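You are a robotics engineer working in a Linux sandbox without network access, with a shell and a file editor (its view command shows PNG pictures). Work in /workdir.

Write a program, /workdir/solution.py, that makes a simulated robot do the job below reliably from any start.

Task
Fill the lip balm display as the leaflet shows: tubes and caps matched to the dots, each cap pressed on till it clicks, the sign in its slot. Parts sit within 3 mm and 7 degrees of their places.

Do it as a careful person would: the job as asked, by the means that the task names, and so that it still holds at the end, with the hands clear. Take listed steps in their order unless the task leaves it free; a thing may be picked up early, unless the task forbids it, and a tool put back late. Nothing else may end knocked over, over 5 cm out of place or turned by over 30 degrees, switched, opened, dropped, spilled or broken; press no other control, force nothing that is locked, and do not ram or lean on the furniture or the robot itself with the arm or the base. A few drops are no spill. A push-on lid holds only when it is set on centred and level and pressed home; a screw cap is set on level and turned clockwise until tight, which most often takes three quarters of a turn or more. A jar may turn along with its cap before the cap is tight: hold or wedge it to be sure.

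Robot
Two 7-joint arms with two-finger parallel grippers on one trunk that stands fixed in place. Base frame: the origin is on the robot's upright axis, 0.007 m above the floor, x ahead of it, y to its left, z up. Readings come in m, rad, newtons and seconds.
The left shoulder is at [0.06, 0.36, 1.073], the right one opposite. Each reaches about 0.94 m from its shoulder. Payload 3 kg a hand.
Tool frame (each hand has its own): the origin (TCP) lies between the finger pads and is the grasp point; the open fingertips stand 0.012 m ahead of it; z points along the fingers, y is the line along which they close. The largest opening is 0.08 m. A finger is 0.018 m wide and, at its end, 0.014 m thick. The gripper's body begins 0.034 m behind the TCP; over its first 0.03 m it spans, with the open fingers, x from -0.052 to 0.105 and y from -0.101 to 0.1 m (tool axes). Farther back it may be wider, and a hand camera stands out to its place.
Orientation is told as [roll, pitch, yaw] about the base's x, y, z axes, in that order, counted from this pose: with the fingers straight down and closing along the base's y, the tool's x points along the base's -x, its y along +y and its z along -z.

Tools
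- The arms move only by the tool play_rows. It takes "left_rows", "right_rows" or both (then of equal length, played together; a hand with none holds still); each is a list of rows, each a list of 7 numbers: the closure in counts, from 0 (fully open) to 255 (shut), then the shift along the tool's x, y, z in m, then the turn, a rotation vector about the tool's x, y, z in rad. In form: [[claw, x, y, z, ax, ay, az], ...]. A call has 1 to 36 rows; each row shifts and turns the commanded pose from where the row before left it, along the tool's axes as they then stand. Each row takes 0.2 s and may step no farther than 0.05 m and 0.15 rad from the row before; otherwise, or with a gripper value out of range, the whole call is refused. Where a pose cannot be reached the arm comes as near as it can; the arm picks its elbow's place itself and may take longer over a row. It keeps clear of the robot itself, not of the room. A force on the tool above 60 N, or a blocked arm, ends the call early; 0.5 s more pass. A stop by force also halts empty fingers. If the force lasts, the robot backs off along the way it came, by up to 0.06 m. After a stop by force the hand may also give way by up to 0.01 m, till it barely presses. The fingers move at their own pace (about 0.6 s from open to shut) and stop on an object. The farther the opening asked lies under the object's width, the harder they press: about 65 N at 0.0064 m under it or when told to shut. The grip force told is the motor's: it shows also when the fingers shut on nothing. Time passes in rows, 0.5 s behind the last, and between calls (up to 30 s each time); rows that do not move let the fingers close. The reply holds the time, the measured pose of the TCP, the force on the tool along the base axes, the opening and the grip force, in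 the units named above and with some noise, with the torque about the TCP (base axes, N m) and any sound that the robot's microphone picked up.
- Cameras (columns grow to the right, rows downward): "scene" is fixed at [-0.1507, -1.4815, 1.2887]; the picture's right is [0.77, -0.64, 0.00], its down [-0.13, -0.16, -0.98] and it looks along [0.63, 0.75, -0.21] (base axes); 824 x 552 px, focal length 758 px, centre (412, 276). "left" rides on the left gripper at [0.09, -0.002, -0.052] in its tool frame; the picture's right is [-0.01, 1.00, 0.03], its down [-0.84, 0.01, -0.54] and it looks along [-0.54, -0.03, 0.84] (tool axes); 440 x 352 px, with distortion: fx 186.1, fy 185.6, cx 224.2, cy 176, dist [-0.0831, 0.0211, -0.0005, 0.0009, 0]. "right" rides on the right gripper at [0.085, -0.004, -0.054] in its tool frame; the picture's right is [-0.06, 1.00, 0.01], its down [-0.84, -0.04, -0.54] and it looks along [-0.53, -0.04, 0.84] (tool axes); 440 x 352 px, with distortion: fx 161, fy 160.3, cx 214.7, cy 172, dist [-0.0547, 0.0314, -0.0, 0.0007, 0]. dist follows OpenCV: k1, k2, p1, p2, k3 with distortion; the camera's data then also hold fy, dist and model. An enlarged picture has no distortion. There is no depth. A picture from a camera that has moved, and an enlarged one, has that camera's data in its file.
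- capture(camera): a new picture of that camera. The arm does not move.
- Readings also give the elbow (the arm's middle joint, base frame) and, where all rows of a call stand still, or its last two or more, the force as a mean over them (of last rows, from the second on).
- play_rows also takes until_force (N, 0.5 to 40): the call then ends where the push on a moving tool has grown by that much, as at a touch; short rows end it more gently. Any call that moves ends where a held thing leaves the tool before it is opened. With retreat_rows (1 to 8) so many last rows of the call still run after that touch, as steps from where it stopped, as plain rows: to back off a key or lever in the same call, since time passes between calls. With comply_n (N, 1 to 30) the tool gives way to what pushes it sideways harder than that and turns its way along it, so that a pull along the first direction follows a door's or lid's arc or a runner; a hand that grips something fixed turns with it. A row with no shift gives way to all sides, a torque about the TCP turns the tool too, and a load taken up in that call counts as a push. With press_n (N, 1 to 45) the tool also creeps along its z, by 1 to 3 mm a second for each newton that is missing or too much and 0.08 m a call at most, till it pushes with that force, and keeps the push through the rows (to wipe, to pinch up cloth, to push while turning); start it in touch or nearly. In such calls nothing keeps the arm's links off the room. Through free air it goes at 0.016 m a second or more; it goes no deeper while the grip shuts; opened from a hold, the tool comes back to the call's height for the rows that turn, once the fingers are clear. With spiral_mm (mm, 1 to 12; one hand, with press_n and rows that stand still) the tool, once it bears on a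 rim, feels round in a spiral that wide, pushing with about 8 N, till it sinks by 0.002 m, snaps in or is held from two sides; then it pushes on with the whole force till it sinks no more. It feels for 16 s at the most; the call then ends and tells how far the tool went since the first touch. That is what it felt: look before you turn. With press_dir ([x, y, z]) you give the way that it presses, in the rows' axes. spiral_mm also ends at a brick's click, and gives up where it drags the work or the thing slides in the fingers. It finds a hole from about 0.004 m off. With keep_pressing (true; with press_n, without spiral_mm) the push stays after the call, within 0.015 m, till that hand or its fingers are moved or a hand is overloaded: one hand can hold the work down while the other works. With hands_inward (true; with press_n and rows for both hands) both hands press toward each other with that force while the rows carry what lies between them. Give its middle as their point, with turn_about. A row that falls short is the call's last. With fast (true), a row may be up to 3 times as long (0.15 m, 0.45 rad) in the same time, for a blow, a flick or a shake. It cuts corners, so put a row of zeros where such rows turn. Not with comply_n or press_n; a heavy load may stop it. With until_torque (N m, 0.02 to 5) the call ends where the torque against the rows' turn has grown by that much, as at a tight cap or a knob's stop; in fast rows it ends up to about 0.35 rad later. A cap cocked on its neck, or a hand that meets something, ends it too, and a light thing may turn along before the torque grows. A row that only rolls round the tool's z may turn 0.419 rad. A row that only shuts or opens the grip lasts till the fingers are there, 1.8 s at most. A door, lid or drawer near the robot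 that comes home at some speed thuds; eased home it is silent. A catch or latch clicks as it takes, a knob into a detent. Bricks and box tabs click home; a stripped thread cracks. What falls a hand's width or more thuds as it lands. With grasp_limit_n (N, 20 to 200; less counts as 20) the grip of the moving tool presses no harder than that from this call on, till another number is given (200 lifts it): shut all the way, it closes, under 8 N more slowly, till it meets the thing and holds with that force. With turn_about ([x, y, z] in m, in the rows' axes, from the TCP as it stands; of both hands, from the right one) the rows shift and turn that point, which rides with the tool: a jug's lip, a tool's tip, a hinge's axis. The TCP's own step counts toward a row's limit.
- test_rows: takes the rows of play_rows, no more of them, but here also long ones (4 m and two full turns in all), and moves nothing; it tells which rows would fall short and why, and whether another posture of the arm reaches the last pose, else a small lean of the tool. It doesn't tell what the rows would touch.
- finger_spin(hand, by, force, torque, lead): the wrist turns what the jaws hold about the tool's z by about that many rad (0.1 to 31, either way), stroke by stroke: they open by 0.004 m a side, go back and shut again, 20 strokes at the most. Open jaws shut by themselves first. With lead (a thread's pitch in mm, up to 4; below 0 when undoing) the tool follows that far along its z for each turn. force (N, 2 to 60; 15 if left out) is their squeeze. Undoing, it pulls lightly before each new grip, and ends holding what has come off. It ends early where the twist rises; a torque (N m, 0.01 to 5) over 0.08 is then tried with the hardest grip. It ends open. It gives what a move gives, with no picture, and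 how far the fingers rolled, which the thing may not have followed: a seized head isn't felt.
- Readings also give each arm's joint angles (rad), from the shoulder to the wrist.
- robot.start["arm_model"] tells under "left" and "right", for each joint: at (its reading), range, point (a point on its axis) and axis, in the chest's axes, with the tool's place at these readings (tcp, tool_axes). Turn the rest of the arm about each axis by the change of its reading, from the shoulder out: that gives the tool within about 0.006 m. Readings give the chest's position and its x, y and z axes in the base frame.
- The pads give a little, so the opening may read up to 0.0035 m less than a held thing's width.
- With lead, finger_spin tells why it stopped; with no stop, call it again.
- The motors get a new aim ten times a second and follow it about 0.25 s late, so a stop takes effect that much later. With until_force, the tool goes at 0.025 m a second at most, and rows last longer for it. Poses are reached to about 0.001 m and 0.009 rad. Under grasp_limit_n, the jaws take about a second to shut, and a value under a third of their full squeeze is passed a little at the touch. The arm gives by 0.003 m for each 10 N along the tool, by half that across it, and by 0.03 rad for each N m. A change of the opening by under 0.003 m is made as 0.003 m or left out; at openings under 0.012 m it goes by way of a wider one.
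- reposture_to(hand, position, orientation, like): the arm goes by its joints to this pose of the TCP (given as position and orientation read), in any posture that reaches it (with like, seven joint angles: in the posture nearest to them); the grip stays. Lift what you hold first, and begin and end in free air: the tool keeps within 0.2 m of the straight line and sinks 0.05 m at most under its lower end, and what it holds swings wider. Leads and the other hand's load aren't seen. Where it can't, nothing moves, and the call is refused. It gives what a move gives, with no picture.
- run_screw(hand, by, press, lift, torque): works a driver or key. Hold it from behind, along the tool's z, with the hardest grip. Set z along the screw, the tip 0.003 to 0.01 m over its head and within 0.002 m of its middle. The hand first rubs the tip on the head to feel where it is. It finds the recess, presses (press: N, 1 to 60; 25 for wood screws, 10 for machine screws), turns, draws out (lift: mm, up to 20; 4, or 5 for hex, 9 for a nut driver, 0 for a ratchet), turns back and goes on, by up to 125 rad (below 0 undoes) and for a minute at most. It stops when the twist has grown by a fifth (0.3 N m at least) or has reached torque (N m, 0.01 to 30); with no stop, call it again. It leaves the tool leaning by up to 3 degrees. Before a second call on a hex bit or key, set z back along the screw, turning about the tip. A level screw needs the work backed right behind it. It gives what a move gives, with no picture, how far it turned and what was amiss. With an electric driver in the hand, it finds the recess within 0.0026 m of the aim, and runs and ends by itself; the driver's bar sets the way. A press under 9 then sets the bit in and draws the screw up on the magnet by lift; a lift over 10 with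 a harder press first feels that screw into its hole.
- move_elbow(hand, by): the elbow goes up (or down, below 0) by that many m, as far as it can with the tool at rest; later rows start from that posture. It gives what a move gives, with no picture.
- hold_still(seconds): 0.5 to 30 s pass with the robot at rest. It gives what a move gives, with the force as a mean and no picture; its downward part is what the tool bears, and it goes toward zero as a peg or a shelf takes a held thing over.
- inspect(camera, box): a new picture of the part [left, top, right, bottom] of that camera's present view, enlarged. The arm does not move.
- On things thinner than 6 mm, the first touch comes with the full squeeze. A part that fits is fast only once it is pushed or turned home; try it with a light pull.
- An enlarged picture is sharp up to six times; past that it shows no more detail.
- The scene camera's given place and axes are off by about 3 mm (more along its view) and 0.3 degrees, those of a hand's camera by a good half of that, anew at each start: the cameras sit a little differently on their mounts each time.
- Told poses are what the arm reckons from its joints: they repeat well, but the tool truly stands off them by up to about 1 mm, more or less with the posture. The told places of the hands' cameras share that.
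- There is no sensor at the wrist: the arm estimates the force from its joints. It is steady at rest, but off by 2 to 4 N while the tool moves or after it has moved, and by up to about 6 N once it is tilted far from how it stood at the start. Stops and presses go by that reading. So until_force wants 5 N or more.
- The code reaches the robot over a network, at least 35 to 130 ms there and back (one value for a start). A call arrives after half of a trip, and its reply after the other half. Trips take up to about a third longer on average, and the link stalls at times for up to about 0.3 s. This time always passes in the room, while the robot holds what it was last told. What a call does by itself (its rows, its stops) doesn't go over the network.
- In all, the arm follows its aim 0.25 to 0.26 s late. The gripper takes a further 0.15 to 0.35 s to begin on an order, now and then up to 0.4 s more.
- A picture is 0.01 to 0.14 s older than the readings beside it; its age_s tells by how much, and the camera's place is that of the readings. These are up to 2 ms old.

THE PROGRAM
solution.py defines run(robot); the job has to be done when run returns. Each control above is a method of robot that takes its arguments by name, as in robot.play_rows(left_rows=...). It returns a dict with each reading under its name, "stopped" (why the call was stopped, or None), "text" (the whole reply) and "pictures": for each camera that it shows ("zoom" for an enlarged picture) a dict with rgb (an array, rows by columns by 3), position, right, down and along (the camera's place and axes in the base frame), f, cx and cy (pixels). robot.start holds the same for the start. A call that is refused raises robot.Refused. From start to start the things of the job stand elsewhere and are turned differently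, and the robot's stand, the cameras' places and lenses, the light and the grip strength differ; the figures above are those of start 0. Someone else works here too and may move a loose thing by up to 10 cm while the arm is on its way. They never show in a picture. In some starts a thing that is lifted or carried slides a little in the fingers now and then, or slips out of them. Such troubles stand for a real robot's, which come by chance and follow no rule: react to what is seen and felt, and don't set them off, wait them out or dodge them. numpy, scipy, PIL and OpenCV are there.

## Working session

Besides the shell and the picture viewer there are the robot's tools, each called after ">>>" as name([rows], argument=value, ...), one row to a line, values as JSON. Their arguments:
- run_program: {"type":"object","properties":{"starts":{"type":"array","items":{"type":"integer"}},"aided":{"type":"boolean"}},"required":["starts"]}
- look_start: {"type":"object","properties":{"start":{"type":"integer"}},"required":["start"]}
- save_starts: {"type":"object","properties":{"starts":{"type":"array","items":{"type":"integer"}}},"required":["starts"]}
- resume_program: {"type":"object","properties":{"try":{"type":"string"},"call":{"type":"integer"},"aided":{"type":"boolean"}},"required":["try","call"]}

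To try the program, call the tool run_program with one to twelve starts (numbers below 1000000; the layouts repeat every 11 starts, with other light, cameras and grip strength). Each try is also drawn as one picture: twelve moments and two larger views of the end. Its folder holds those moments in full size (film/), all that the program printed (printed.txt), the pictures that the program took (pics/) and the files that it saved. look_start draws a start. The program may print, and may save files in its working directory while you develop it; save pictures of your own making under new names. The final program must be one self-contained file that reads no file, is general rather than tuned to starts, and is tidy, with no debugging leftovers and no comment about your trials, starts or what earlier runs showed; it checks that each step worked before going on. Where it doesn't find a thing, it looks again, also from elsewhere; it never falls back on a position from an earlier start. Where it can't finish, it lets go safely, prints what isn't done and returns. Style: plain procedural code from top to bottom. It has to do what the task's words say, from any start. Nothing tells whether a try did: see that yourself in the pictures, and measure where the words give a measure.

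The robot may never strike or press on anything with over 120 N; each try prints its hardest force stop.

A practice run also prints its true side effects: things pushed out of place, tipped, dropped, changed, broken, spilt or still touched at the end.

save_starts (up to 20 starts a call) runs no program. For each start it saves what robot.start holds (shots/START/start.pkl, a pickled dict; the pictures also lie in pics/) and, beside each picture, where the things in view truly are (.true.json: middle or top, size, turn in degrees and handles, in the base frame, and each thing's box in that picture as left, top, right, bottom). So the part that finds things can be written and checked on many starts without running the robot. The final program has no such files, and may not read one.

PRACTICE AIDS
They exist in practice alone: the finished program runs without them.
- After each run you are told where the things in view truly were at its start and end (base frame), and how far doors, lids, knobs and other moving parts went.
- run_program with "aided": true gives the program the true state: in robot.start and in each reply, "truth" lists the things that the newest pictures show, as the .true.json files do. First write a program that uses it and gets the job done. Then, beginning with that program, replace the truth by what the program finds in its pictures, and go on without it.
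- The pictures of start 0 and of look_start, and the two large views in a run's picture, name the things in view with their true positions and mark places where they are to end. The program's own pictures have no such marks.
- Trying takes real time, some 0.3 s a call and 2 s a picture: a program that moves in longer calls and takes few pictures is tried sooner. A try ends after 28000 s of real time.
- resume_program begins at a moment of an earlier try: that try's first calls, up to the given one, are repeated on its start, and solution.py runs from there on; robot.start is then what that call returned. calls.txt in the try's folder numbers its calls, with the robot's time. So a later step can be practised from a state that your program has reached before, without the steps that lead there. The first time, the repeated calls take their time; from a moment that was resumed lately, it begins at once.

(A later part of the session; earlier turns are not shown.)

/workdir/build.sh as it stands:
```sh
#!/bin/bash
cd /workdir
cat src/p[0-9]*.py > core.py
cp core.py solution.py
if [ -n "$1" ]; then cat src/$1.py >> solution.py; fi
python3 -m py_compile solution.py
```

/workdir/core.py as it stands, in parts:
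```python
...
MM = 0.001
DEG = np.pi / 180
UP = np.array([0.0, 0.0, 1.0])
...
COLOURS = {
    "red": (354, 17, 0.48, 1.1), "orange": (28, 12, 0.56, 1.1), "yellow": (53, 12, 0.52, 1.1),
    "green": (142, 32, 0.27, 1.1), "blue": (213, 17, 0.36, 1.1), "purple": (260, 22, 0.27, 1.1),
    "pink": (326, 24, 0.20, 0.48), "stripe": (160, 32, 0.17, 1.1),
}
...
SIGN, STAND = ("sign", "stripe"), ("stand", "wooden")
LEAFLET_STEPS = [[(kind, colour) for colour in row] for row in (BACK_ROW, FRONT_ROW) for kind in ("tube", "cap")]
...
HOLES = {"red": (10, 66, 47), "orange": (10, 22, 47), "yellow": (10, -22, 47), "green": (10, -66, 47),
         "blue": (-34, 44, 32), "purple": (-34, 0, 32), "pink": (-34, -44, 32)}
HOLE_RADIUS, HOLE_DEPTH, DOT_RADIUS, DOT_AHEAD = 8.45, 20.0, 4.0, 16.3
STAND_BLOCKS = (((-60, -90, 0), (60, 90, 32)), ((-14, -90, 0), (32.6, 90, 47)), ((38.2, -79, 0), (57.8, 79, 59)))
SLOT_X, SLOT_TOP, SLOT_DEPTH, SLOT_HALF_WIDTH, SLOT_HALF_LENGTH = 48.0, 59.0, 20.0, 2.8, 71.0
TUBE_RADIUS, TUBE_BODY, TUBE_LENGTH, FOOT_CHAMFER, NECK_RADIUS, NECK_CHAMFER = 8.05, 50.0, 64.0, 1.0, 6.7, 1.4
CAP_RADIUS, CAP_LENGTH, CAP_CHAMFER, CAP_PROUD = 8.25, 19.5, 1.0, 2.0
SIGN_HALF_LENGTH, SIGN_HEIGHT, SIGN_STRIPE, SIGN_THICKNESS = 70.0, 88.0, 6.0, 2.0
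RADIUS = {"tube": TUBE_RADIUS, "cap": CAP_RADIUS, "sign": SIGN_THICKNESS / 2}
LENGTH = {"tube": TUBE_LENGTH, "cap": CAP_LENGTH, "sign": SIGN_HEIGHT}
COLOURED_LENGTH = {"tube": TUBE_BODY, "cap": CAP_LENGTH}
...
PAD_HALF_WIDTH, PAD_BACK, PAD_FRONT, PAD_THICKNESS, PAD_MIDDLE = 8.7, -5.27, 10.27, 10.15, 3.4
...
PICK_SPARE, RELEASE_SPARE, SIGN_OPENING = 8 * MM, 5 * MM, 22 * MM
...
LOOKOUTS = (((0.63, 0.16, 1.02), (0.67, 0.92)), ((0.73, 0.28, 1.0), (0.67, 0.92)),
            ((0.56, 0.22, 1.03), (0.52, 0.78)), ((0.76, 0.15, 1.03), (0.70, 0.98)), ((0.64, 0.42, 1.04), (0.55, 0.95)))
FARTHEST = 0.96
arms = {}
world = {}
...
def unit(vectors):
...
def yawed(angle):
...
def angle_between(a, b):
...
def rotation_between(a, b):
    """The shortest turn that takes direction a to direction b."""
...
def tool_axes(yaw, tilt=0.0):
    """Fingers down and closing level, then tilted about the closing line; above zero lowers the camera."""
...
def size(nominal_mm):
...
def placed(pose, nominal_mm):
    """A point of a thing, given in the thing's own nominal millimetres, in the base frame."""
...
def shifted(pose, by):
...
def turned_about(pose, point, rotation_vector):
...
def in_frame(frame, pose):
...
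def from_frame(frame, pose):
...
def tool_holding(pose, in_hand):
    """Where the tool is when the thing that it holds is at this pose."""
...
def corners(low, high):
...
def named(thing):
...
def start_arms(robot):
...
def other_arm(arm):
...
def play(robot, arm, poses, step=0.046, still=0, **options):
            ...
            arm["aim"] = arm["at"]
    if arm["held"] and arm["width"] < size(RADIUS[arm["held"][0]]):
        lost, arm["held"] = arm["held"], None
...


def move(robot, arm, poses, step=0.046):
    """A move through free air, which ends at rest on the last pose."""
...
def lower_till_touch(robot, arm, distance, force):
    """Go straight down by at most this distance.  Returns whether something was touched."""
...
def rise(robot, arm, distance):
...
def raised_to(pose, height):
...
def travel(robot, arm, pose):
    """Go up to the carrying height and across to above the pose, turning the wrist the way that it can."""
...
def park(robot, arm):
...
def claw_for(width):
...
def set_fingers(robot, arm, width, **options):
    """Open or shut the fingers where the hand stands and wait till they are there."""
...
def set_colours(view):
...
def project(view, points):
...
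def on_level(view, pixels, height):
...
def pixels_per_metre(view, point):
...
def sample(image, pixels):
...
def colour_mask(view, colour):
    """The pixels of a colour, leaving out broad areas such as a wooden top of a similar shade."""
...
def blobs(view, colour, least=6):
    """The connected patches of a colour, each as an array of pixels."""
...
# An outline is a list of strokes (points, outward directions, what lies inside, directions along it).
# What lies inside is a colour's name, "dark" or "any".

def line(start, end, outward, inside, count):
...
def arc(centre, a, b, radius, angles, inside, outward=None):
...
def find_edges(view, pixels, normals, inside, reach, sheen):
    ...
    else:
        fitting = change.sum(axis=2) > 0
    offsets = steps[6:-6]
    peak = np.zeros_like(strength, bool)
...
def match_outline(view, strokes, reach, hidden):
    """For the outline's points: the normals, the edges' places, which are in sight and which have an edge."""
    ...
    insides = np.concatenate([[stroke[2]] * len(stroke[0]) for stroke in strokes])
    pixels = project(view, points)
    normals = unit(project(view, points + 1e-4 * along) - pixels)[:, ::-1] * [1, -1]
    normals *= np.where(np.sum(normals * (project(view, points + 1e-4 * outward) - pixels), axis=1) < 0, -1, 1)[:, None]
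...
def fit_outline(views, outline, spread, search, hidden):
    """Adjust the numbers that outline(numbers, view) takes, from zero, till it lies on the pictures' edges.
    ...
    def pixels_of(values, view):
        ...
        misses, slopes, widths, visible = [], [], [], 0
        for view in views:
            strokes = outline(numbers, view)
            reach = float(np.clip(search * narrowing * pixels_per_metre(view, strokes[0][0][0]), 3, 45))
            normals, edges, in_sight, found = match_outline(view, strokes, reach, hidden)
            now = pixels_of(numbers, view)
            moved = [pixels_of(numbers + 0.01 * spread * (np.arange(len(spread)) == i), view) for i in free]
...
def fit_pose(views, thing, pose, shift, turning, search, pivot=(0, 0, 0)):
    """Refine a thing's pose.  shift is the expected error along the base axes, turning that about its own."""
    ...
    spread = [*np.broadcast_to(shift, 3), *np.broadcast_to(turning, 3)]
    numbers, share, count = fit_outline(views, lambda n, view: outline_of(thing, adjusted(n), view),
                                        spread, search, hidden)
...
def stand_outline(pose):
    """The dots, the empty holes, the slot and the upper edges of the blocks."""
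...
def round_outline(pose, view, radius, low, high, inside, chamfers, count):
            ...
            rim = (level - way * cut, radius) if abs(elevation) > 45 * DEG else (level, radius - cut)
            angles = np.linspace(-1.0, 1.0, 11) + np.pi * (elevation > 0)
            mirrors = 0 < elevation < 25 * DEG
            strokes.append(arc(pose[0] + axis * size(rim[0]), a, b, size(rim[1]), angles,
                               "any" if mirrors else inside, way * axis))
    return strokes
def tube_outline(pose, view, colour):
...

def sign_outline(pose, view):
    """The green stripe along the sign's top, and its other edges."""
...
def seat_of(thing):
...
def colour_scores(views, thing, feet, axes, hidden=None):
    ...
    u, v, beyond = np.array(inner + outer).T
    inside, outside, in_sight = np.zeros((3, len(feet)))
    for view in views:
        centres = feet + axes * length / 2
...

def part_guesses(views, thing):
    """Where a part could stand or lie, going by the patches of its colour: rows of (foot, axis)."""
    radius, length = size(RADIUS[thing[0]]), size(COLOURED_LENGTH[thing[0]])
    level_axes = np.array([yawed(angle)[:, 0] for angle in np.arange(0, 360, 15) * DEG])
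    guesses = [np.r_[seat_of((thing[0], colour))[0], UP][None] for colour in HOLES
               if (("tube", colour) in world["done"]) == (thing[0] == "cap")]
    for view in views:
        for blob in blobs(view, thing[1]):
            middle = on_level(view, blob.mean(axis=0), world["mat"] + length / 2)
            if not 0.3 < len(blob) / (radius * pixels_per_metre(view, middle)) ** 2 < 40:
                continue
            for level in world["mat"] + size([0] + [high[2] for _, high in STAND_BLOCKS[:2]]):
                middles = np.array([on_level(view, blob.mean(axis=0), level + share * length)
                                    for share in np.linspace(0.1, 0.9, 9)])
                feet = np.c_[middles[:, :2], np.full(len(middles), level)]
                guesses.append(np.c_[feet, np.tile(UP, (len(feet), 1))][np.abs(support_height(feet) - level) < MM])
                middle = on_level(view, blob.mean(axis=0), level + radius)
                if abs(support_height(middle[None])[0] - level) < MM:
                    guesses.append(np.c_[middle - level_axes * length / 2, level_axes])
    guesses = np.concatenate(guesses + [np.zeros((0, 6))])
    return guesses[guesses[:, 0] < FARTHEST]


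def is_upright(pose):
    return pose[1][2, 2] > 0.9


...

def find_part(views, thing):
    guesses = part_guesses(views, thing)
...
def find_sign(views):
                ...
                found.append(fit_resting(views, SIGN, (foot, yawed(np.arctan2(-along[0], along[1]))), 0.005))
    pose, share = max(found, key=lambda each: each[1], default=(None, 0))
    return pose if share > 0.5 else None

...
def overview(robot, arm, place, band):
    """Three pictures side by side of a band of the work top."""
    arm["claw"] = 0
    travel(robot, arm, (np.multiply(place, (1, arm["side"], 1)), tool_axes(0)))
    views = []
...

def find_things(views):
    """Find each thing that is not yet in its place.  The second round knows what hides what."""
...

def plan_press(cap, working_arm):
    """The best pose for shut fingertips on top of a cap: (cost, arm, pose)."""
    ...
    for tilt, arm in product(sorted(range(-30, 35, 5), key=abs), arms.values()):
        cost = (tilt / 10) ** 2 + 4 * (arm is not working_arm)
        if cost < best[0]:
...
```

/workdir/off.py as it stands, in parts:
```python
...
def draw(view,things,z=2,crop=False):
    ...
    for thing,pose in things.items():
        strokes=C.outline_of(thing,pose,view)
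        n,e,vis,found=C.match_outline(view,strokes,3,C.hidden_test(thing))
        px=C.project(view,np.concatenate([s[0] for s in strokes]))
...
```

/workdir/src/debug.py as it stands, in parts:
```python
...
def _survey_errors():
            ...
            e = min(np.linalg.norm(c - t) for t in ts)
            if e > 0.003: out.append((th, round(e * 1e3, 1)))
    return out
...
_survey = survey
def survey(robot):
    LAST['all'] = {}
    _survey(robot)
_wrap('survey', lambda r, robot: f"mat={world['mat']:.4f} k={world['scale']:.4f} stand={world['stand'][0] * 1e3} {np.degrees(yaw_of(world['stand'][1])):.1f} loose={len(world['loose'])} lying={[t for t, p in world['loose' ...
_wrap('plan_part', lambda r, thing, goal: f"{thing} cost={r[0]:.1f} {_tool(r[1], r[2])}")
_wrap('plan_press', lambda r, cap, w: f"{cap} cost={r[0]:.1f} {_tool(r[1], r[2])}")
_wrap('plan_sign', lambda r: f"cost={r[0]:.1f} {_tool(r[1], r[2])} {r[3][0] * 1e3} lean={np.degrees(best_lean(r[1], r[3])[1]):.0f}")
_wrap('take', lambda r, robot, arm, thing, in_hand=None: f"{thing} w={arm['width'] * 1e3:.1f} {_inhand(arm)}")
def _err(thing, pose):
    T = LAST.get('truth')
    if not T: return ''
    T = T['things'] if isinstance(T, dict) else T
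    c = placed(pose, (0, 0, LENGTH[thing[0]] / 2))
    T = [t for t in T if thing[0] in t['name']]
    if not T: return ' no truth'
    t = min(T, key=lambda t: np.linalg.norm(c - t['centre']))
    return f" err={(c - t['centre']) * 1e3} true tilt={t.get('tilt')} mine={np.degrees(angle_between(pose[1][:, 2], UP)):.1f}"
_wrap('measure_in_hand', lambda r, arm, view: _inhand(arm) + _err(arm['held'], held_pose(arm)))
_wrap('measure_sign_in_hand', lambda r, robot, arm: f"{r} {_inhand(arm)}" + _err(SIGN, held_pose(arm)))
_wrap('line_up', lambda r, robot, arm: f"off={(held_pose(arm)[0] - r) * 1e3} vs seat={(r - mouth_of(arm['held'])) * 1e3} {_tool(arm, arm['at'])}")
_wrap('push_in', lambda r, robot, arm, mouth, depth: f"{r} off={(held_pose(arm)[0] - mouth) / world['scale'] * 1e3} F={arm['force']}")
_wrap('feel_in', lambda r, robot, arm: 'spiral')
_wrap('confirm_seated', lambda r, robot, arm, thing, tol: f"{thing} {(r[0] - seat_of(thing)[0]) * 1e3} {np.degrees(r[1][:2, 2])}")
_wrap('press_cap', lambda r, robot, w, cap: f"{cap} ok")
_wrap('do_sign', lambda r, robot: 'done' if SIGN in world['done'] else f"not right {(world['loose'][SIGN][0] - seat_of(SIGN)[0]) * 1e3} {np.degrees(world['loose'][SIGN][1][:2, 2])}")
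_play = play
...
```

View /workdir/v/a.png

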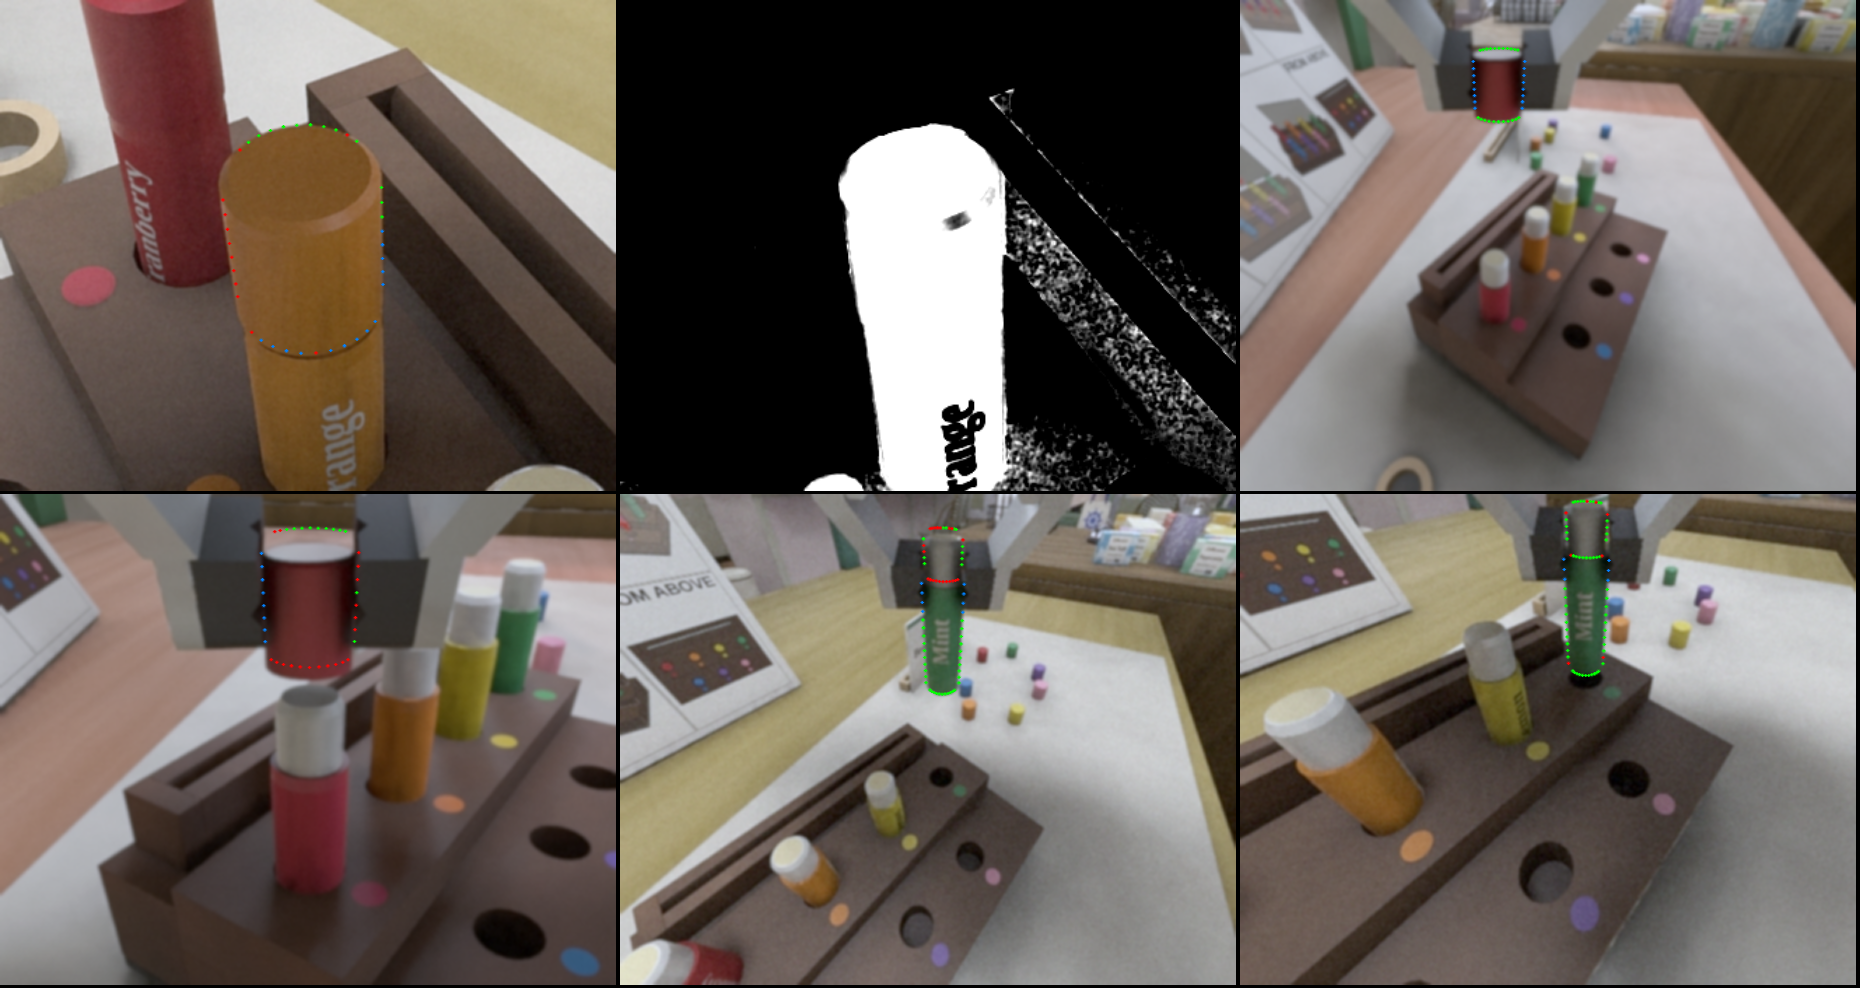

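```bash
cd /workdir && python3 - <<'EOF'
from ed import *
# ---- vision
sub('p3','''# What lies inside is a colour's name, "dark" or "any".''','''# What lies inside is a colour's name, "dark", "light" or "any".''')
sub('p3','''        fitting = change.sum(axis=2) > 0
''','''        fitting = (change.sum(axis=2) > 0) == (inside == "dark")
''')
sub('p3','''            reach = float(np.clip(search * narrowing * pixels_per_metre(view, strokes[0][0][0]), 3, 45))
            normals, edges, in_sight, found = match_outline(view, strokes, reach, hidden)
            now = pixels_of(numbers, view)''','''            # Misses count in pixels, or in quarter millimetres where the pixels are finer than that.
            pixel = 1 / pixels_per_metre(view, strokes[0][0][0])
            grain = max(0.25 * MM / pixel, 1.0)
            reach = float(np.clip(search * narrowing / pixel / grain, 3, 45))
            normals, edges, in_sight, found = match_outline(view, strokes, reach * grain, hidden)
            normals, now = normals / grain, pixels_of(numbers, view)''')
sub('p3','''            angles = np.linspace(-1.0, 1.0, 11) + np.pi * (elevation > 0)
            mirrors = 0 < elevation < 25 * DEG
            strokes.append(arc(pose[0] + axis * size(rim[0]), a, b, size(rim[1]), angles,
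                               "any" if mirrors else inside, way * axis))''','''            # At a low angle a coloured end mirrors the room, so that the colour stops at its near rim.
            far_rim = elevation > (22 * DEG if inside in COLOURS else 0)
            angles = np.linspace(-1.0, 1.0, 11) + np.pi * far_rim
            strokes.append(arc(pose[0] + axis * size(rim[0]), a, b, size(rim[1]), angles, inside, way * axis))''')
func('p3','sign_outline','''
def shows_face(view, pose):
    """Whether the sign at this pose is seen from far enough round to show its green stripe."""
    return abs(unit(view["eye"] - placed(pose, (0, 0, SIGN_HEIGHT))) @ pose[1][:, 0]) > 0.3


def sign_outline(pose, view, face_on):
    """The sign's green stripe and its other edges, or, seen edge on, the sides of its bright top."""
    x, y, z = pose[1].T
    half, top, low = SIGN_HALF_LENGTH, SIGN_HEIGHT, SIGN_HEIGHT - SIGN_STRIPE
    if not face_on:
        return [line(*placed(pose, [(face, 3 - half, top), (face, half - 3, top)]), face * x, "light", 30)
                for face in (-SIGN_THICKNESS / 2, SIGN_THICKNESS / 2)]
    face = np.sign((view["eye"] - pose[0]) @ x) * SIGN_THICKNESS / 2
    levels = (top, z, "stripe", 24), (low, -z, "stripe", 24), (0, -z, "any", 8)
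    strokes = [line(*placed(pose, [(face, 2 - half, level), (face, half - 2, level)]), *rest) for level, *rest in levels]
    for side in (-1, 1):
        for start, end, inside, count in ((low + 1.5, top - 1.5, "stripe", 6), (12, low - 2, "any", 14)):
            ends = placed(pose, [(face, side * half, start), (face, side * half, end)])
            strokes.append(line(*ends, side * y, inside, count))
    return strokes
''')
func('p3','outline_of','''
def outline_of(thing, pose, view, first_guess):
    """A tube's z runs from its foot, a cap's from its mouth, the sign's from its lower edge (x goes through it)."""
    kind, colour = thing
    if kind == "tube":
        return tube_outline(pose, view, colour)
    if kind == "cap":
        return round_outline(pose, view, CAP_RADIUS, 0, CAP_LENGTH, colour, (0, CAP_CHAMFER), 8)
    return sign_outline(pose, view, shows_face(view, first_guess)) if kind == "sign" else stand_outline(pose)
''')
sub('p3','outline_of(thing, adjusted(n), view),','outline_of(thing, adjusted(n), view, pose),')
s=open('off.py').read().replace('C.outline_of(thing,pose,view)','C.outline_of(thing,pose,view,pose)').replace("C.hidden_test(thing))","C.hidden_test(thing,('tube',thing[1])))"); open('off.py','w').write(s)

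# ---- scene
func('p4','part_guesses','''
def part_guesses(views, thing):
    """Where a part could stand or lie, going by the patches of its colour: rows of (foot, axis)."""
    radius, length = size(RADIUS[thing[0]]), size(COLOURED_LENGTH[thing[0]])
    level_axes = np.array([yawed(angle)[:, 0] for angle in np.arange(0, 360, 15) * DEG])
    guesses = [np.zeros((0, 6))]
    for view in views:
        for blob in blobs(view, thing[1]):
            middle = on_level(view, blob.mean(axis=0), world["mat"] + length / 2)
            if not 0.3 < len(blob) / (radius * pixels_per_metre(view, middle)) ** 2 < 40:
                continue
            for level in world["mat"] + size([0] + [high[2] for _, high in STAND_BLOCKS[:2]]):
                middles = np.array([on_level(view, blob.mean(axis=0), level + share * length)
                                    for share in np.linspace(0.1, 0.9, 9)])
                feet = np.c_[middles[:, :2], np.full(len(middles), level)]
                guesses.append(np.c_[feet, np.tile(UP, (len(feet), 1))][np.abs(support_height(feet) - level) < MM])
                middle = on_level(view, blob.mean(axis=0), level + radius)
                if abs(support_height(middle[None])[0] - level) < MM:
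                    guesses.append(np.c_[middle - level_axes * length / 2, level_axes])
    guesses, beads = np.concatenate(guesses), solids(thing)[0]
    middles = guesses[:, :3] + guesses[:, 3:] * length / 2
    room = np.linalg.norm(middles[:, None] - beads[:, :3], axis=2).min(axis=1, initial=1.0)
    seats = [np.r_[seat_of((thing[0], colour))[0], UP] for colour in HOLES
             if (("tube", colour) in world["done"]) == (thing[0] == "cap") and (thing[0], colour) not in world["done"]]
    return np.vstack([guesses[(guesses[:, 0] < FARTHEST) & (room > 1.5 * radius)], *seats])
''')
func('p4','find_part','''
def find_part(views, thing, last_seen):
    """The likeliest pose of a part, and the share of its outline that was found there."""
    guesses = part_guesses(views, thing)
    inside, around, _ = colour_scores(views, thing, guesses[:, :3], guesses[:, 3:])
    guesses = guesses[np.argsort(around - inside - 0.2 * guesses[:, 5])[:80]]
    bonus = 0.12 * guesses[:, 5]
    if last_seen:
        guesses, bonus = np.vstack([guesses, np.r_[last_seen[0], last_seen[1][:, 2]]]), np.r_[bonus, 0.2]
    inside, around, in_sight = colour_scores(views, thing, guesses[:, :3], guesses[:, 3:], hidden_test(thing))
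    scores = inside - around + bonus - 0.15 * np.clip(2 - in_sight, 0, 2)
    found, tried = [], []
    for i in np.argsort(-scores):
        if scores[i] < max(0.3, scores.max() - 0.12) or len(tried) == 3:
            break
        if all(np.linalg.norm(guesses[i, :3] - each) > 0.006 for each in tried):
            tried.append(guesses[i, :3])
            pose, share = fit_resting(views, thing, (guesses[i, :3], rotation_between(UP, guesses[i, 3:])), 0.004)
            found.append((share + scores[i], pose, share))
    return max(found, key=lambda each: each[0], default=(0, None, 0.0))[1:]
''')
sub('p4','''        pixels = project(view, points)
        match = sample(np.float32(colour_mask(view, thing[1])), pixels)''','''        pixels = project(view, points)
        match = sample(np.float32(colour_mask(view, thing[1])), pixels)''')
sub('p4','''    inside, outside, in_sight = np.zeros((3, len(feet)))
    for view in views:''','''    inside, outside, in_sight = np.zeros((3, len(feet)))
    for view in views if len(feet) else ():''')
sub('p4','''    pose, share = max(found, key=lambda each: each[1], default=(None, 0))
    return pose if share > 0.5 else None''','''    return max((each for each in found if each[1] > 0.45), key=lambda each: each[1], default=(None, 0.0))''')
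sub('p4','''    for view in views:
        pixels = project(view, stripe)''','''    for view in views:
        if not shows_face(view, pose) or size(SIGN_STRIPE) * pixels_per_metre(view, stripe[10]) < 5:
            continue
        pixels = project(view, stripe)''')
sub('p4','''    arm["claw"] = 0
    travel(robot, arm, (np.multiply''','''    if not arm["held"]:
        arm["claw"] = 0
    travel(robot, arm, (np.multiply''')
func('p4','find_things','''
def is_in_place(thing, pose):
    """Whether a thing at this pose is in its place in the display; a cap may still want pressing."""
    middle = (0, 0, LENGTH[thing[0]] / 2)
    off = placed(pose, middle) - placed(seat_of(thing), middle)
    low_enough = abs(off[2]) < (5 * MM if thing[0] == "cap" else 2.5 * MM)
    return np.linalg.norm(off[:2]) < 2.8 * MM and low_enough and angle_between(pose[1][:, 2], UP) < 6 * DEG


def find_things(views, last_seen):
    """Find each thing that is neither in its place nor in a hand.  Returns the least sure one's share."""
    for thing in list(world["done"]):
        score = presence(views, thing, seat_of(thing))
        if score is not None and score < 0.12:
            world["done"].discard(thing)
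            world["clicked"].discard(thing)
    world["loose"], shares = {}, {}
    wanted = [SIGN] + [(kind, colour) for kind in ("tube", "cap") for colour in HOLES]
    wanted = [thing for thing in wanted if thing not in known_poses()]
    # The second round knows what hides what.
    for thing in wanted + wanted:
        world["loose"].pop(thing, None)
        pose, shares[thing] = find_sign(views) if thing == SIGN else find_part(views, thing, last_seen.get(thing))
        if shares[thing] > 0.3:
            world["loose"][thing] = pose
    return min(shares.values(), default=1.0)
''')
func('p4','survey','''
def survey(robot):
    """Find the stand and all the loose things, looking from more places while one is missing or in doubt."""
    views, last_seen = [], world["loose"]
    world["views"] = views
    for number, lookout in enumerate(LOOKOUTS):
        for arm in arms.values():
            views += overview(robot, arm, *lookout)
        if number == 0 or world["stand"] is None and not measure_kit(views):
            continue
        if follow_stand(views) is not None and find_things(views, last_seen) > 0.5:
            break
    if world["stand"] is None:
        raise RuntimeError("the stand was not found")
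    for thing, pose in list(world["loose"].items()):
        if is_in_place(thing, pose):
            del world["loose"][thing]
            world["done"].add(thing)
    things = {**world["loose"], STAND: world["stand"]}
    world["far"] = max(world["far"], *(placed(pose, bounds_of(thing))[:, 0].max() for thing, pose in things.items()))
''')
sub('p2','''    if arm["held"] and arm["width"] < size(RADIUS[arm["held"][0]]):''','''    if arm["held"] and arm["width"] < 0.3 * size(RADIUS[arm["held"][0]]):''')
EOF
cat > src/p6_steps.py <<'EOF'


# ---------------------------------------------------------------- picking up

def look_at(robot, arm, things, margin=0.01):
    """A picture that frames these things, given as pairs (thing, pose)."""
    return look(robot, arm, np.concatenate([placed(pose, bounds_of(thing)) for thing, pose in things]), margin)


def held_pose(arm):
    return from_frame(arm["at"], arm["in_hand"])


def follow(thing, grasp, before):
    """A grasp that was made for a thing's earlier pose, brought to where the thing is now known to be."""
    now = world["loose"][thing]
    if thing == SIGN:
        return from_frame(now, in_frame(before, grasp))
    middle = (0, 0, 0.7 * LENGTH[thing[0]])
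    return shifted(grasp, placed(now, middle) - placed(before, middle))


def approach(robot, arm, thing, grasp, width):
    """Bring the open hand down to a grasp, looking twice on the way, and correct it by what is seen."""
    park(robot, other_arm(arm))
    arm["claw"] = claw_for(width)
    travel(robot, arm, grasp)
    pose = world["loose"][thing]
    around = pose[0] + 0.03 * UP + corners((-0.08, -0.08, 0), (0.08, 0.08, 0))
    review([look(robot, arm, np.r_[around, placed(pose, bounds_of(thing))])], pose[0])
    grasp, pose = follow(thing, grasp, pose), world["loose"][thing]
    if clearance(arm, grasp, width, obstacles(pose[0], thing)) < 0.5 * MM:
        raise RuntimeError(f"there is no room for the hand at the {named(thing)}")
    move(robot, arm, [raised_to(grasp, arm["aim"][0][2] - 0.01), shifted(grasp, 0.03 * UP)], 0.03)
    view = look_at(robot, arm, [(thing, pose)], 0.015)
    seen, share = fit_resting([view], thing, pose, 0.005)
    if share > 0.4:
        world["loose"][thing] = seen
    elif thing == SIGN or presence([view], thing, pose) is not None:
        raise RuntimeError(f"the {named(thing)} is not under the hand")
    grasp = follow(thing, grasp, pose)
    play(robot, arm, [(arm["aim"][0] + (grasp[0] - arm["at"][0]) * (1, 1, 0) - 0.004 * UP, grasp[1])], still=1)
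    if lower_till_touch(robot, arm, arm["aim"][0][2] - grasp[0][2], 8) and arm["at"][0][2] > grasp[0][2] + 3 * MM:
        raise RuntimeError(f"the hand met something on its way down to the {named(thing)}")


def let_go(robot, arm, width):
    arm["held"] = None
    set_fingers(robot, arm, width)


def take(robot, arm, thing, in_hand=None):
    """Shut the fingers on the thing between them and lift it clear."""
    open_width = arm["width"]
    set_fingers(robot, arm, 0.0, grasp_limit_n=22)
    least, most = (0.15, 4) if thing == SIGN else (0.6, 1.15)
    if not least < arm["width"] / opening(thing[0], 0) < most:
        let_go(robot, arm, open_width)
        raise RuntimeError(f"the fingers did not close on the {named(thing)}")
    pose = world["loose"].pop(thing)
    if in_hand is None:
        place, axes = in_frame(arm["at"], pose)
        in_hand = place * (1, 0, 1), rotation_between(axes[:, 2], unit(axes[:, 2] * (1, 0, 1))) @ axes
    arm.update(held=thing, in_hand=in_hand, tries_left=2)
    move(robot, arm, [shifted(arm["aim"], 0.03 * (pose[1][:, 2] if is_upright(pose) else UP))], 0.006)


def pick_part(robot, candidates):
    """Pick up one of these parts.  It is bound for the mat if no one grasp serves for the whole way."""
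    plans = []
    for thing in candidates:
        cost, arm, grasp = plan_part(thing, seat_of(thing))
        plans.append((cost, arm, grasp, thing, False))
        if cost > 6:
            cost, arm, grasp = plan_part(thing, free_place(thing))
            plans.append((cost + 3 + 20 * world["relayed"].count(thing), arm, grasp, thing, True))
        if min(plan[0] for plan in plans) < 4 or thing in world["relayed"] and plans[0][0] < 12:
            break
    cost, arm, grasp, thing, relay = min(plans, key=lambda plan: plan[0])
    if cost == np.inf:
        raise RuntimeError("no grasp was found for the " + " or the ".join(named(each) for each in candidates))
    approach(robot, arm, thing, grasp, opening(thing[0], PICK_SPARE))
    take(robot, arm, thing)
    if relay:
        arm["tries_left"] = 0


def pick_sign(robot):
    cost, arm, grasp, in_hand = plan_sign()
    if cost == np.inf:
        raise RuntimeError("no grasp was found for the sign")
    approach(robot, arm, SIGN, grasp, SIGN_OPENING)
    take(robot, arm, SIGN, in_hand)


# ---------------------------------------------------------------- putting in tubes and caps

def measure_in_hand(arm, view):
    """Find how a part sits between the pads, which may have let it slide.  Returns whether it was seen."""
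    thing, hidden = arm["held"], hidden_test(arm["held"])
    before = from_frame(view["tool"], arm["in_hand"])
    _, y, z = view["tool"][1].T
    axis, pads = before[1][:, 2], view["tool"][0] + PAD_MIDDLE * MM * z

    def adjusted(pose, numbers):
        return shifted(turned_about(pose, pads, numbers[3] * y), numbers[:3] @ [np.cross(y, axis), y, axis])

    results = []
    for swing, slide in product((0, -8, 8, -20, 20), (0, -3, -7, -12, 5, -20)):
        start = shifted(turned_about(before, pads, swing * DEG * y), slide * MM * axis)
        numbers, share, _ = fit_outline([view], lambda n, _: outline_of(thing, adjusted(start, n), view, start),
                                        (0.6 * MM, 0.5 * MM, 2 * MM, 0.08 if swing else 0.004), 0.003, hidden)
        results.append((share - 0.25 * (swing != 0), adjusted(start, numbers)))
        if max(each[0] for each in results) > 0.75:
            break
    share, pose = max(results, key=lambda each: each[0])
    if share > 0.3:
        arm["in_hand"] = in_frame(view["tool"], pose)
    return share > 0.3


def straight_over(arm, point):
    """The tool's pose that brings the held part upright with its lower end at this point."""
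    axes = arm["aim"][1]
    axis = axes @ arm["in_hand"][1][:, 2]
    if angle_between(axis, UP) > 1.2 * DEG:
        axes = rotation_between(axis, UP) @ axes
    return point - axes @ arm["in_hand"][0], axes


def carry_over(robot, arm, goal):
    """Carry the held part to above an upright pose, with the hand turned so that it has room there."""
    thing = arm["held"]
    spots = obstacles(goal[0], thing, ("tube", thing[1]))
    _, tool = best_holding(arm, goal, arm["in_hand"], opening(thing[0], RELEASE_SPARE), spots)
    if tool is None:
        raise RuntimeError(f"the {named(thing)} cannot be put in place as it is held")
    park(robot, other_arm(arm))
    travel(robot, arm, tool)


def check_stand(view):
    """Measure the stand anew.  Returns whether it is still where the hand was sent for it."""
    gone = follow_stand([view])
    if gone is None:
        raise RuntimeError("the stand is not seen")
    return gone < 0.008


def measure_standing(view, thing):
    """The pose of a tube or a cap in the display, where it may lean a little."""
    start = shifted(seat_of(thing), (thing[0] == "cap") * size(CAP_PROUD) * UP)
    pose, share = fit_pose([view], thing, start, (0.6 * MM, 0.6 * MM, 2 * MM), (0.02, 0.02, 0), 0.005)
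    if share > 0.35 and is_in_place(thing, pose):
        return pose
    if world["missed"].count(thing) < 2:
        world["missed"].append(thing)
        world["done"].discard(thing)
        raise RuntimeError(f"the {named(thing)} is not seen in its place")
    return start


def mouth_of(thing, view=None):
    """Where a part's lower end goes in: the hole's mouth for a tube, the top of its tube for a cap."""
    tube = "tube", thing[1]
    if thing == tube:
        return placed(world["stand"], HOLES[thing[1]])
    return placed(measure_standing(view, tube) if view else seat_of(tube), (0, 0, TUBE_LENGTH))


def line_up(robot, arm):
    """Hold the part just over its hole or tube, correcting by sight.  Returns that mouth's place."""
    thing, tube = arm["held"], ("tube", arm["held"][1])
    for _ in range(3):
        move(robot, arm, [straight_over(arm, mouth_of(thing) + 0.008 * UP)], 0.03)
        view = look_at(robot, arm, [(STAND, world["stand"]), (thing, held_pose(arm))], 0.0)
        if not check_stand(view):
            raise RuntimeError("the stand has moved")
        if thing != tube:
            view = look_at(robot, arm, [(thing, held_pose(arm)), (tube, seat_of(tube))], 0.004)
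        if not measure_in_hand(arm, view):
            raise RuntimeError(f"the {named(thing)} is not seen in the hand")
        mouth = mouth_of(thing, view)
        off = mouth - held_pose(arm)[0]
        if angle_between(held_pose(arm)[1][:, 2], UP) < 2.5 * DEG and -0.012 < off[2] < -0.004:
            break
    for _ in range(2):
        off = mouth - held_pose(arm)[0]
        if np.linalg.norm(off[:2]) > 0.2 * MM:
            play(robot, arm, [shifted(arm["aim"], off * (1, 1, 0) - 1.6 * MM * UP)], still=2)
    return mouth


def push_in(robot, arm, mouth, depth):
    """Lower the held part till it touches.  Returns whether it went in below the mouth by about this depth."""
    for force in (6, 10):
        lower_till_touch(robot, arm, held_pose(arm)[0][2] - mouth[2] + depth + 4 * MM, force)
        reached = mouth[2] - held_pose(arm)[0][2]
        if reached < 2 * MM or reached > depth - 2.5 * MM:
            break
    return reached > depth - 5 * MM


def feel_in(robot, arm):
    """Search for the opening in a small spiral under a light push."""
    play(robot, arm, [], still=3, press_n=9, spiral_mm=3, press_dir=(-UP @ arm["aim"][1]).tolist())
    arm["aim"] = arm["at"][0], arm["aim"][1]


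def fit_part(robot, arm):
    """Put the held tube into its hole, or the held cap on its tube, and let go."""
    thing = arm["held"]
    for _ in range(3):
        carry_over(robot, arm, seat_of(thing))
        view = look_at(robot, arm, [(STAND, world["stand"]), (thing, held_pose(arm))])
        measure_in_hand(arm, view)
        if check_stand(view):
            break
    review([view], seat_of(thing)[0])
    depth = size(HOLE_DEPTH if thing[0] == "tube" else TUBE_LENGTH - TUBE_BODY - CAP_PROUD)
    for attempt in range(4):
        mouth, clicks = line_up(robot, arm), world["clicks"]
        if push_in(robot, arm, mouth, depth):
            break
        if attempt:
            feel_in(robot, arm)
            if push_in(robot, arm, mouth, depth):
                break
        rise(robot, arm, max(mouth[2] - held_pose(arm)[0][2], 0) + 0.01)
    else:
        raise RuntimeError(f"the {named(thing)} would not go in")
    let_go(robot, arm, opening(thing[0], RELEASE_SPARE))
    world["done"].add(thing)
    if world["clicks"] > clicks:
        world["clicked"].add(thing)
    rise(robot, arm, 0.035)
    if is_finished(thing):
        confirm_seated(robot, arm, thing)


def confirm_seated(robot, arm, thing):
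    """Look whether a tube or cap is down in its place.  Returns its pose."""
    return measure_standing(look_at(robot, arm, [(thing, seat_of(thing))], 0.018), thing)


def press_cap(robot, cap):
    """Press a cap down with the shut fingertips, harder in stages, till it clicks."""
    _, arm, tool = plan_press(cap)
    if tool is None:
        raise RuntimeError(f"the {named(cap)} cannot be reached for pressing")
    park(robot, other_arm(arm))
    above = shifted(tool, 0.03 * UP)
    shift, turning = in_frame(arm["aim"], above)
    if np.linalg.norm(shift) > 0.03 or Rotation.from_matrix(turning).magnitude() > 0.3:
        travel(robot, arm, tool)
    move(robot, arm, [above], 0.03)
    top = (0, 0, CAP_LENGTH)
    tool = shifted(tool, placed(confirm_seated(robot, arm, cap), top) - placed(seat_of(cap), top))
    arm["claw"], clicks = 255, world["clicks"]
    move(robot, arm, [above, above, shifted(tool, 0.004 * UP)], 0.01)
    if not lower_till_touch(robot, arm, 0.018, 6):
        raise RuntimeError(f"the fingertips missed the {named(cap)}")
    start, down = arm["aim"], (-UP @ arm["aim"][1]).tolist()
    for force in (13, 21, 29, 37, 45, 45, None):
        if world["clicks"] > clicks:
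            break
        # The arm bends under the load, which would carry the fingertips aside.
        steady = shifted(arm["aim"], (start[0] - arm["at"][0]) * (1, 1, 0))
        if force is None:
            play(robot, arm, [shifted(steady, -0.006 * UP)], 0.001, still=2)
        elif play(robot, arm, [steady], still=2, press_n=force, press_dir=down):
            break
    eased = shifted(start, 0.8 * MM * max(arm["force"][2], 0) * UP)
    play(robot, arm, [eased, shifted(eased, 0.03 * UP)], 0.012, still=2)
    if world["clicks"] == clicks:
        raise RuntimeError(f"the {named(cap)} did not click")
    world["clicked"].add(cap)


def set_down(robot, arm):
    """Stand the held part upright on a free place of the mat and let go."""
    thing = arm["held"]
    goal = free_place(thing)
    carry_over(robot, arm, goal)
    measure_in_hand(arm, look_at(robot, arm, [(thing, held_pose(arm)), (thing, goal)], 0.03))
    move(robot, arm, [straight_over(arm, goal[0] + 0.009 * UP)], 0.03)
    measure_in_hand(arm, look_at(robot, arm, [(thing, held_pose(arm))], 0.015))
    move(robot, arm, [straight_over(arm, goal[0] + 0.005 * UP)])
    for force in (5, 8):
        lower_till_touch(robot, arm, held_pose(arm)[0][2] - goal[0][2] + 0.005, force)
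        if held_pose(arm)[0][2] < goal[0][2] + 2 * MM:
            break
    world["loose"][thing] = np.r_[held_pose(arm)[0][:2], world["mat"]], np.eye(3)
    world["relayed"].append(thing)
    let_go(robot, arm, opening(thing[0], PICK_SPARE))
    rise(robot, arm, 0.035)


# ---------------------------------------------------------------- putting in the sign

def watch_slot(robot, watcher):
    """Put the free hand's camera in front of the stand."""
    place = world["stand"][0] + (-0.21, watcher["side"] * 0.11, 0.17)
    toward = seat_of(SIGN)[0] - place
    watcher["claw"] = 0
    travel(robot, watcher, (place, tool_axes(np.arctan2(toward[1], toward[0]), 0.25)))


def view_of_sign(robot, arm, pose):
    """A picture of the sign and the stand.  Its camera is shifted to agree with the stand's known pose."""
    view = look_at(robot, arm, [(STAND, world["stand"]), (SIGN, pose)], 0.008)
    seen, share = fit_pose([view], STAND, world["stand"], 0.003, (0, 0, 0.01), 0.004)
    if share < 0.5:
        raise RuntimeError("the stand is not seen")
    view["eye"] = view["eye"] + seat_of(SIGN)[0] - placed(seen, (SLOT_X, 0, SLOT_TOP - SLOT_DEPTH))
    return view


def measure_sign_in_hand(robot, arm):
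    """Find how the sign sits between the pads from the front, and the stand from the holding hand."""
    if not check_stand(look_at(robot, arm, [(STAND, world["stand"])])):
        return False
    before = held_pose(arm)
    view = view_of_sign(robot, other_arm(arm), before)
    x, y, z = before[1].T

    def adjusted(numbers):
        return shifted(turned_about(before, arm["at"][0], numbers[2] * x), numbers[0] * y + numbers[1] * z)

    numbers, share, _ = fit_outline([view], lambda n, _: sign_outline(adjusted(n), view, True),
                                    (0.006, 0.006, 0.1), 0.012, hidden_test(SIGN))
    if share < 0.4:
        raise RuntimeError("the sign is not seen in the hand")
    arm["in_hand"] = in_frame(arm["at"], adjusted(numbers))
    return True


def insert_sign(robot, arm):
    """Lower the held sign into its slot, leaning if the arm cannot reach otherwise, and let go."""
    for _ in range(3):
        cost, lean = best_lean(arm, arm["in_hand"])
        if cost == np.inf:
            raise RuntimeError("the slot is out of reach")
        park(robot, other_arm(arm))
        travel(robot, arm, tool_holding(slot_entry(lean, 0), arm["in_hand"]))
        watch_slot(robot, other_arm(arm))
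        if measure_sign_in_hand(robot, arm):
            break
    depth = size(SLOT_DEPTH) if lean < 4 * DEG else size(2 * SLOT_HALF_WIDTH - SIGN_THICKNESS - 0.6) / np.tan(lean)
    for aside in (0, 0, 1.2, -1.2, 2.4, -2.4):
        move(robot, arm, [tool_holding(slot_entry(lean, -0.008), arm["in_hand"])], 0.02)
        if not measure_sign_in_hand(robot, arm):
            raise RuntimeError("the stand has moved")
        entry = shifted(slot_entry(lean, 0), aside * MM * world["stand"][1][:, 1])
        move(robot, arm, [tool_holding(shifted(entry, 0.005 * entry[1][:, 2]), arm["in_hand"])])
        play(robot, arm, [shifted(arm["aim"], entry[0] + 0.003 * entry[1][:, 2] - held_pose(arm)[0])], still=2)
        way = -(0.003 + depth + 0.004 * (lean < 4 * DEG)) * entry[1][:, 2]
        play(robot, arm, [shifted(arm["aim"], way)], 0.004, until_force=6)
        reached = (entry[0] - held_pose(arm)[0]) @ entry[1][:, 2]
        if reached > min(depth - 3 * MM, 0.012):
            break
        move(robot, arm, [shifted(arm["aim"], (max(reached, 0) + 0.008) * entry[1][:, 2])], 0.01)
    else:
        raise RuntimeError("the sign would not go into its slot")
    world["loose"][SIGN] = held_pose(arm)
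    let_go(robot, arm, SIGN_OPENING)
    move(robot, arm, [shifted(arm["aim"], 0.035 * entry[1][:, 2])], 0.01)


def confirm_sign(robot):
    """Look whether the sign stands right in its slot.  If not it stays a loose thing, to be taken again."""
    views = [view_of_sign(robot, arm, world["loose"][SIGN]) for arm in arms.values()]
    fits = [fit_pose(views, SIGN, start, (0.003, 0.002, 0.008), (0.03, 0.15, 0.02), 0.008)
            for start in (world["loose"][SIGN], seat_of(SIGN))]
    pose, share = max(fits, key=lambda each: each[1])
    if share < 0.4:
        raise RuntimeError("the sign is not seen in its slot")
    world["loose"][SIGN] = pose
    if is_in_place(SIGN, pose):
        del world["loose"][SIGN]
        world["done"].add(SIGN)


# ---------------------------------------------------------------- the job

def is_finished(thing):
    return thing in world["done"] and (thing[0] != "cap" or thing in world["clicked"])


def unfinished():
    """What is still to do in each of the leaflet's steps, leaving out the steps that are complete."""
    steps = [[thing for thing in step if not is_finished(thing)] for step in LEAFLET_STEPS]
    return [step for step in steps if step]


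def work_on(robot, things):
    """Take one of these things a stage further toward its place."""
    holder = next((arm for arm in arms.values() if arm["held"]), None)
    unpressed = [thing for thing in things if thing in world["done"]]
    found = [thing for thing in things if thing in world["loose"]]
    if holder and holder["held"] == SIGN:
        insert_sign(robot, holder)
        confirm_sign(robot)
    elif holder and holder["held"] in things and holder["tries_left"]:
        holder["tries_left"] -= 1
        fit_part(robot, holder)
    elif holder:
        set_down(robot, holder)
    elif unpressed:
        press_cap(robot, unpressed[0])
    elif found == [SIGN]:
        pick_sign(robot)
    elif found:
        pick_part(robot, sorted(found, key=lambda thing: thing not in world["relayed"]))
    else:
        raise RuntimeError("not found: " + ", ".join(named(thing) for thing in things))


def draw_back(robot):
    """Lift both hands and take them back from the work."""
    for arm in sorted(arms.values(), key=lambda each: each["at"][0][0]):
        try:
            park(robot, arm)
        except (RuntimeError, robot.Refused) as trouble:
            print("Trouble while drawing back:", trouble)


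def run(robot):
    # The mat's height and the kit's scale begin as rough guesses, which the first survey replaces.
    world.update(mat=0.75, scale=1.0, stand=None, far=0.0, clicks=0,
                 loose={}, done=set(), clicked=set(), relayed=[], missed=[])
    start_arms(robot)
    surveyed, fewest_left, stages, troubles = False, np.inf, 0, 0
    while stages < 24 and troubles < 7:
        try:
            if not surveyed:
                for arm in arms.values():
                    if not arm["camera_shift"].any() and not arm["held"]:
                        calibrate_camera(robot, arm)
                survey(robot)
                surveyed = True
            if not unfinished():
                break
            work_on(robot, unfinished()[0])
        except (RuntimeError, robot.Refused) as trouble:
            print("Trouble:", trouble)
            surveyed, troubles = False, troubles + 1
            draw_back(robot)
        stages += 1
        if sum(map(len, unfinished())) < fewest_left:
            fewest_left, stages, troubles = sum(map(len, unfinished())), 0, 0
    for arm in arms.values():
        if arm["held"] and arm["held"] != SIGN:
            try:
                set_down(robot, arm)
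            except (RuntimeError, robot.Refused) as trouble:
                print("Trouble while setting down:", trouble)
    draw_back(robot)
    missing = [named(thing) for step in unfinished() for thing in step]
    print("Not done: " + ", ".join(missing) if missing else "The display is filled.")
EOF
python3 - <<'EOF'
from ed import *
sub('p5','def plan_press(cap, working_arm):','def plan_press(cap):')
sub('p5','''        cost = (tilt / 10) ** 2 + 4 * (arm is not working_arm)''','''        cost = (tilt / 10) ** 2 + 4 * (np.linalg.norm(arm["at"][0] - seat[0]) > 0.1)''')
s=open('src/debug.py').read()
s=s.replace("lambda r, cap, w:","lambda r, cap:").replace("lambda r, robot, arm, thing, tol:","lambda r, robot, arm, thing:").replace("lambda r, robot, w, cap:","lambda r, robot, cap:").replace("_wrap('do_sign'","_wrap('confirm_sign'")
s=s.replace("lambda r, arm, view: _inhand(arm) +","lambda r, arm, view: f'{r} ' + _inhand(arm) +")
s=s.replace("round(e * 1e3, 1)","round(float(e) * 1e3, 1)")
s=s.replace("_wrap('feel_in'","_wrap('find_things', lambda r, views, last: f'{r:.2f} views={len(views)}')\n_wrap('set_down', lambda r, robot, arm: f\"{world['loose'][world['relayed'][-1]][0] * 1e3}\")\n_wrap('insert_sign', lambda r, robot, arm: f\"{(world['loose'][SIGN][0] - seat_of(SIGN)[0]) @ world['stand'][1] * 1e3} F={arm['force']}\")\n_wrap('feel_in'")
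open('src/debug.py','w').write(s)
EOF
./build.sh && cat > t_survey.py <<'EOF'
"""re-run every recorded survey of the given runs offline and compare with the truth"""
from snap import *
import sys,time
def things(T): return T['things'] if isinstance(T,dict) else T
for r in sys.argv[1:]:
  for d in sorted(glob.glob(f'runs/{r}*')):
    d=d[5:]; S,F=run(d); TR=pickle.load(open(f'runs/{d}/truths.pkl','rb'))
    groups=[];prev=-5
    for i,n,c in callers(d):
        if c=='survey>overview':
            if i!=prev+1: groups.append([])
            groups[-1].append(i);prev=i
    for g in groups[:3]:
        t=time.time(); V=[load(d,i) for i in g]
        last=dict(C.world['loose'])
        if g[-1]+1<len(S): C.world.update({k:S[g[-1]+1][0][k] for k in ('mat','scale','stand')})
        for v in V: v['arm']=C.arms[v['arm']['name']]; C.set_colours(v)
        C.world.setdefault('clicked',set()); done=set(C.world['done'])
        shares={}
        fp=C.find_part
        def spy(views,th,l): p,s=fp(views,th,l); shares[th]=s; return p,s
        C.find_part=spy; m=C.find_things(V,last); C.find_part=fp
        T=[t_ for i in g if TR[i] for t_ in things(TR[i])]; out=[]
        for th,p in C.world['loose'].items():
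            c=C.placed(p,(0,0,C.LENGTH[th[0]]/2)); e=min([np.linalg.norm(c-x['centre']) for x in T if th[0] in x['name']],default=0)*1e3
            if e>3 or shares.get(th,1)<0.55: out.append((C.named(th),round(float(e),1),round(float(shares.get(th,-1)),2)))
        print(d,g[0],len(g),'loose',len(C.world['loose']),'done',len(C.world['done']),'undone',done-C.world['done'],f'min {m:.2f}',out,f'{time.time()-t:.1f}s')
EOF
python3 t_survey.py 010
```

```text
010_start0 2 12 loose 15 done 0 undone set() min 0.68 [('green tube', 3.4, 0.86), ('blue tube', 3.2, 0.79)] 7.1s
010_start0 46 12 loose 10 done 5 undone set() min 0.68 [('blue tube', 3.0, 0.82)] 4.6s
010_start0 77 12 loose 9 done 6 undone {('tube', 'yellow')} min 0.67 [] 4.6s
010_start1 3 12 loose 15 done 0 undone set() min 0.71 [('sign', 3.5, -1.0)] 7.2s
010_start1 93 12 loose 1 done 14 undone set() min 0.88 [('sign', 3.7, -1.0)] 2.8s
010_start1 106 12 loose 1 done 14 undone set() min 0.90 [('sign', 3.6, -1.0)] 2.8s
010_start3 2 12 loose 15 done 0 undone set() min 0.68 [('orange cap', 3.0, 0.98)] 7.8s
010_start3 19 12 loose 15 done 0 undone set() min 0.69 [('orange cap', 3.0, 0.96)] 7.2s
010_start3 36 12 loose 15 done 0 undone set() min 0.68 [] 7.1s
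010_start6 2 12 loose 15 done 0 undone set() min 0.73 [] 9.2s
010_start6 50 12 loose 8 done 6 undone set() min 0.81 [] 5.2s
010_start6 68 12 loose 9 done 5 undone {('tube', 'red')} min 0.78 [] 5.6s
```

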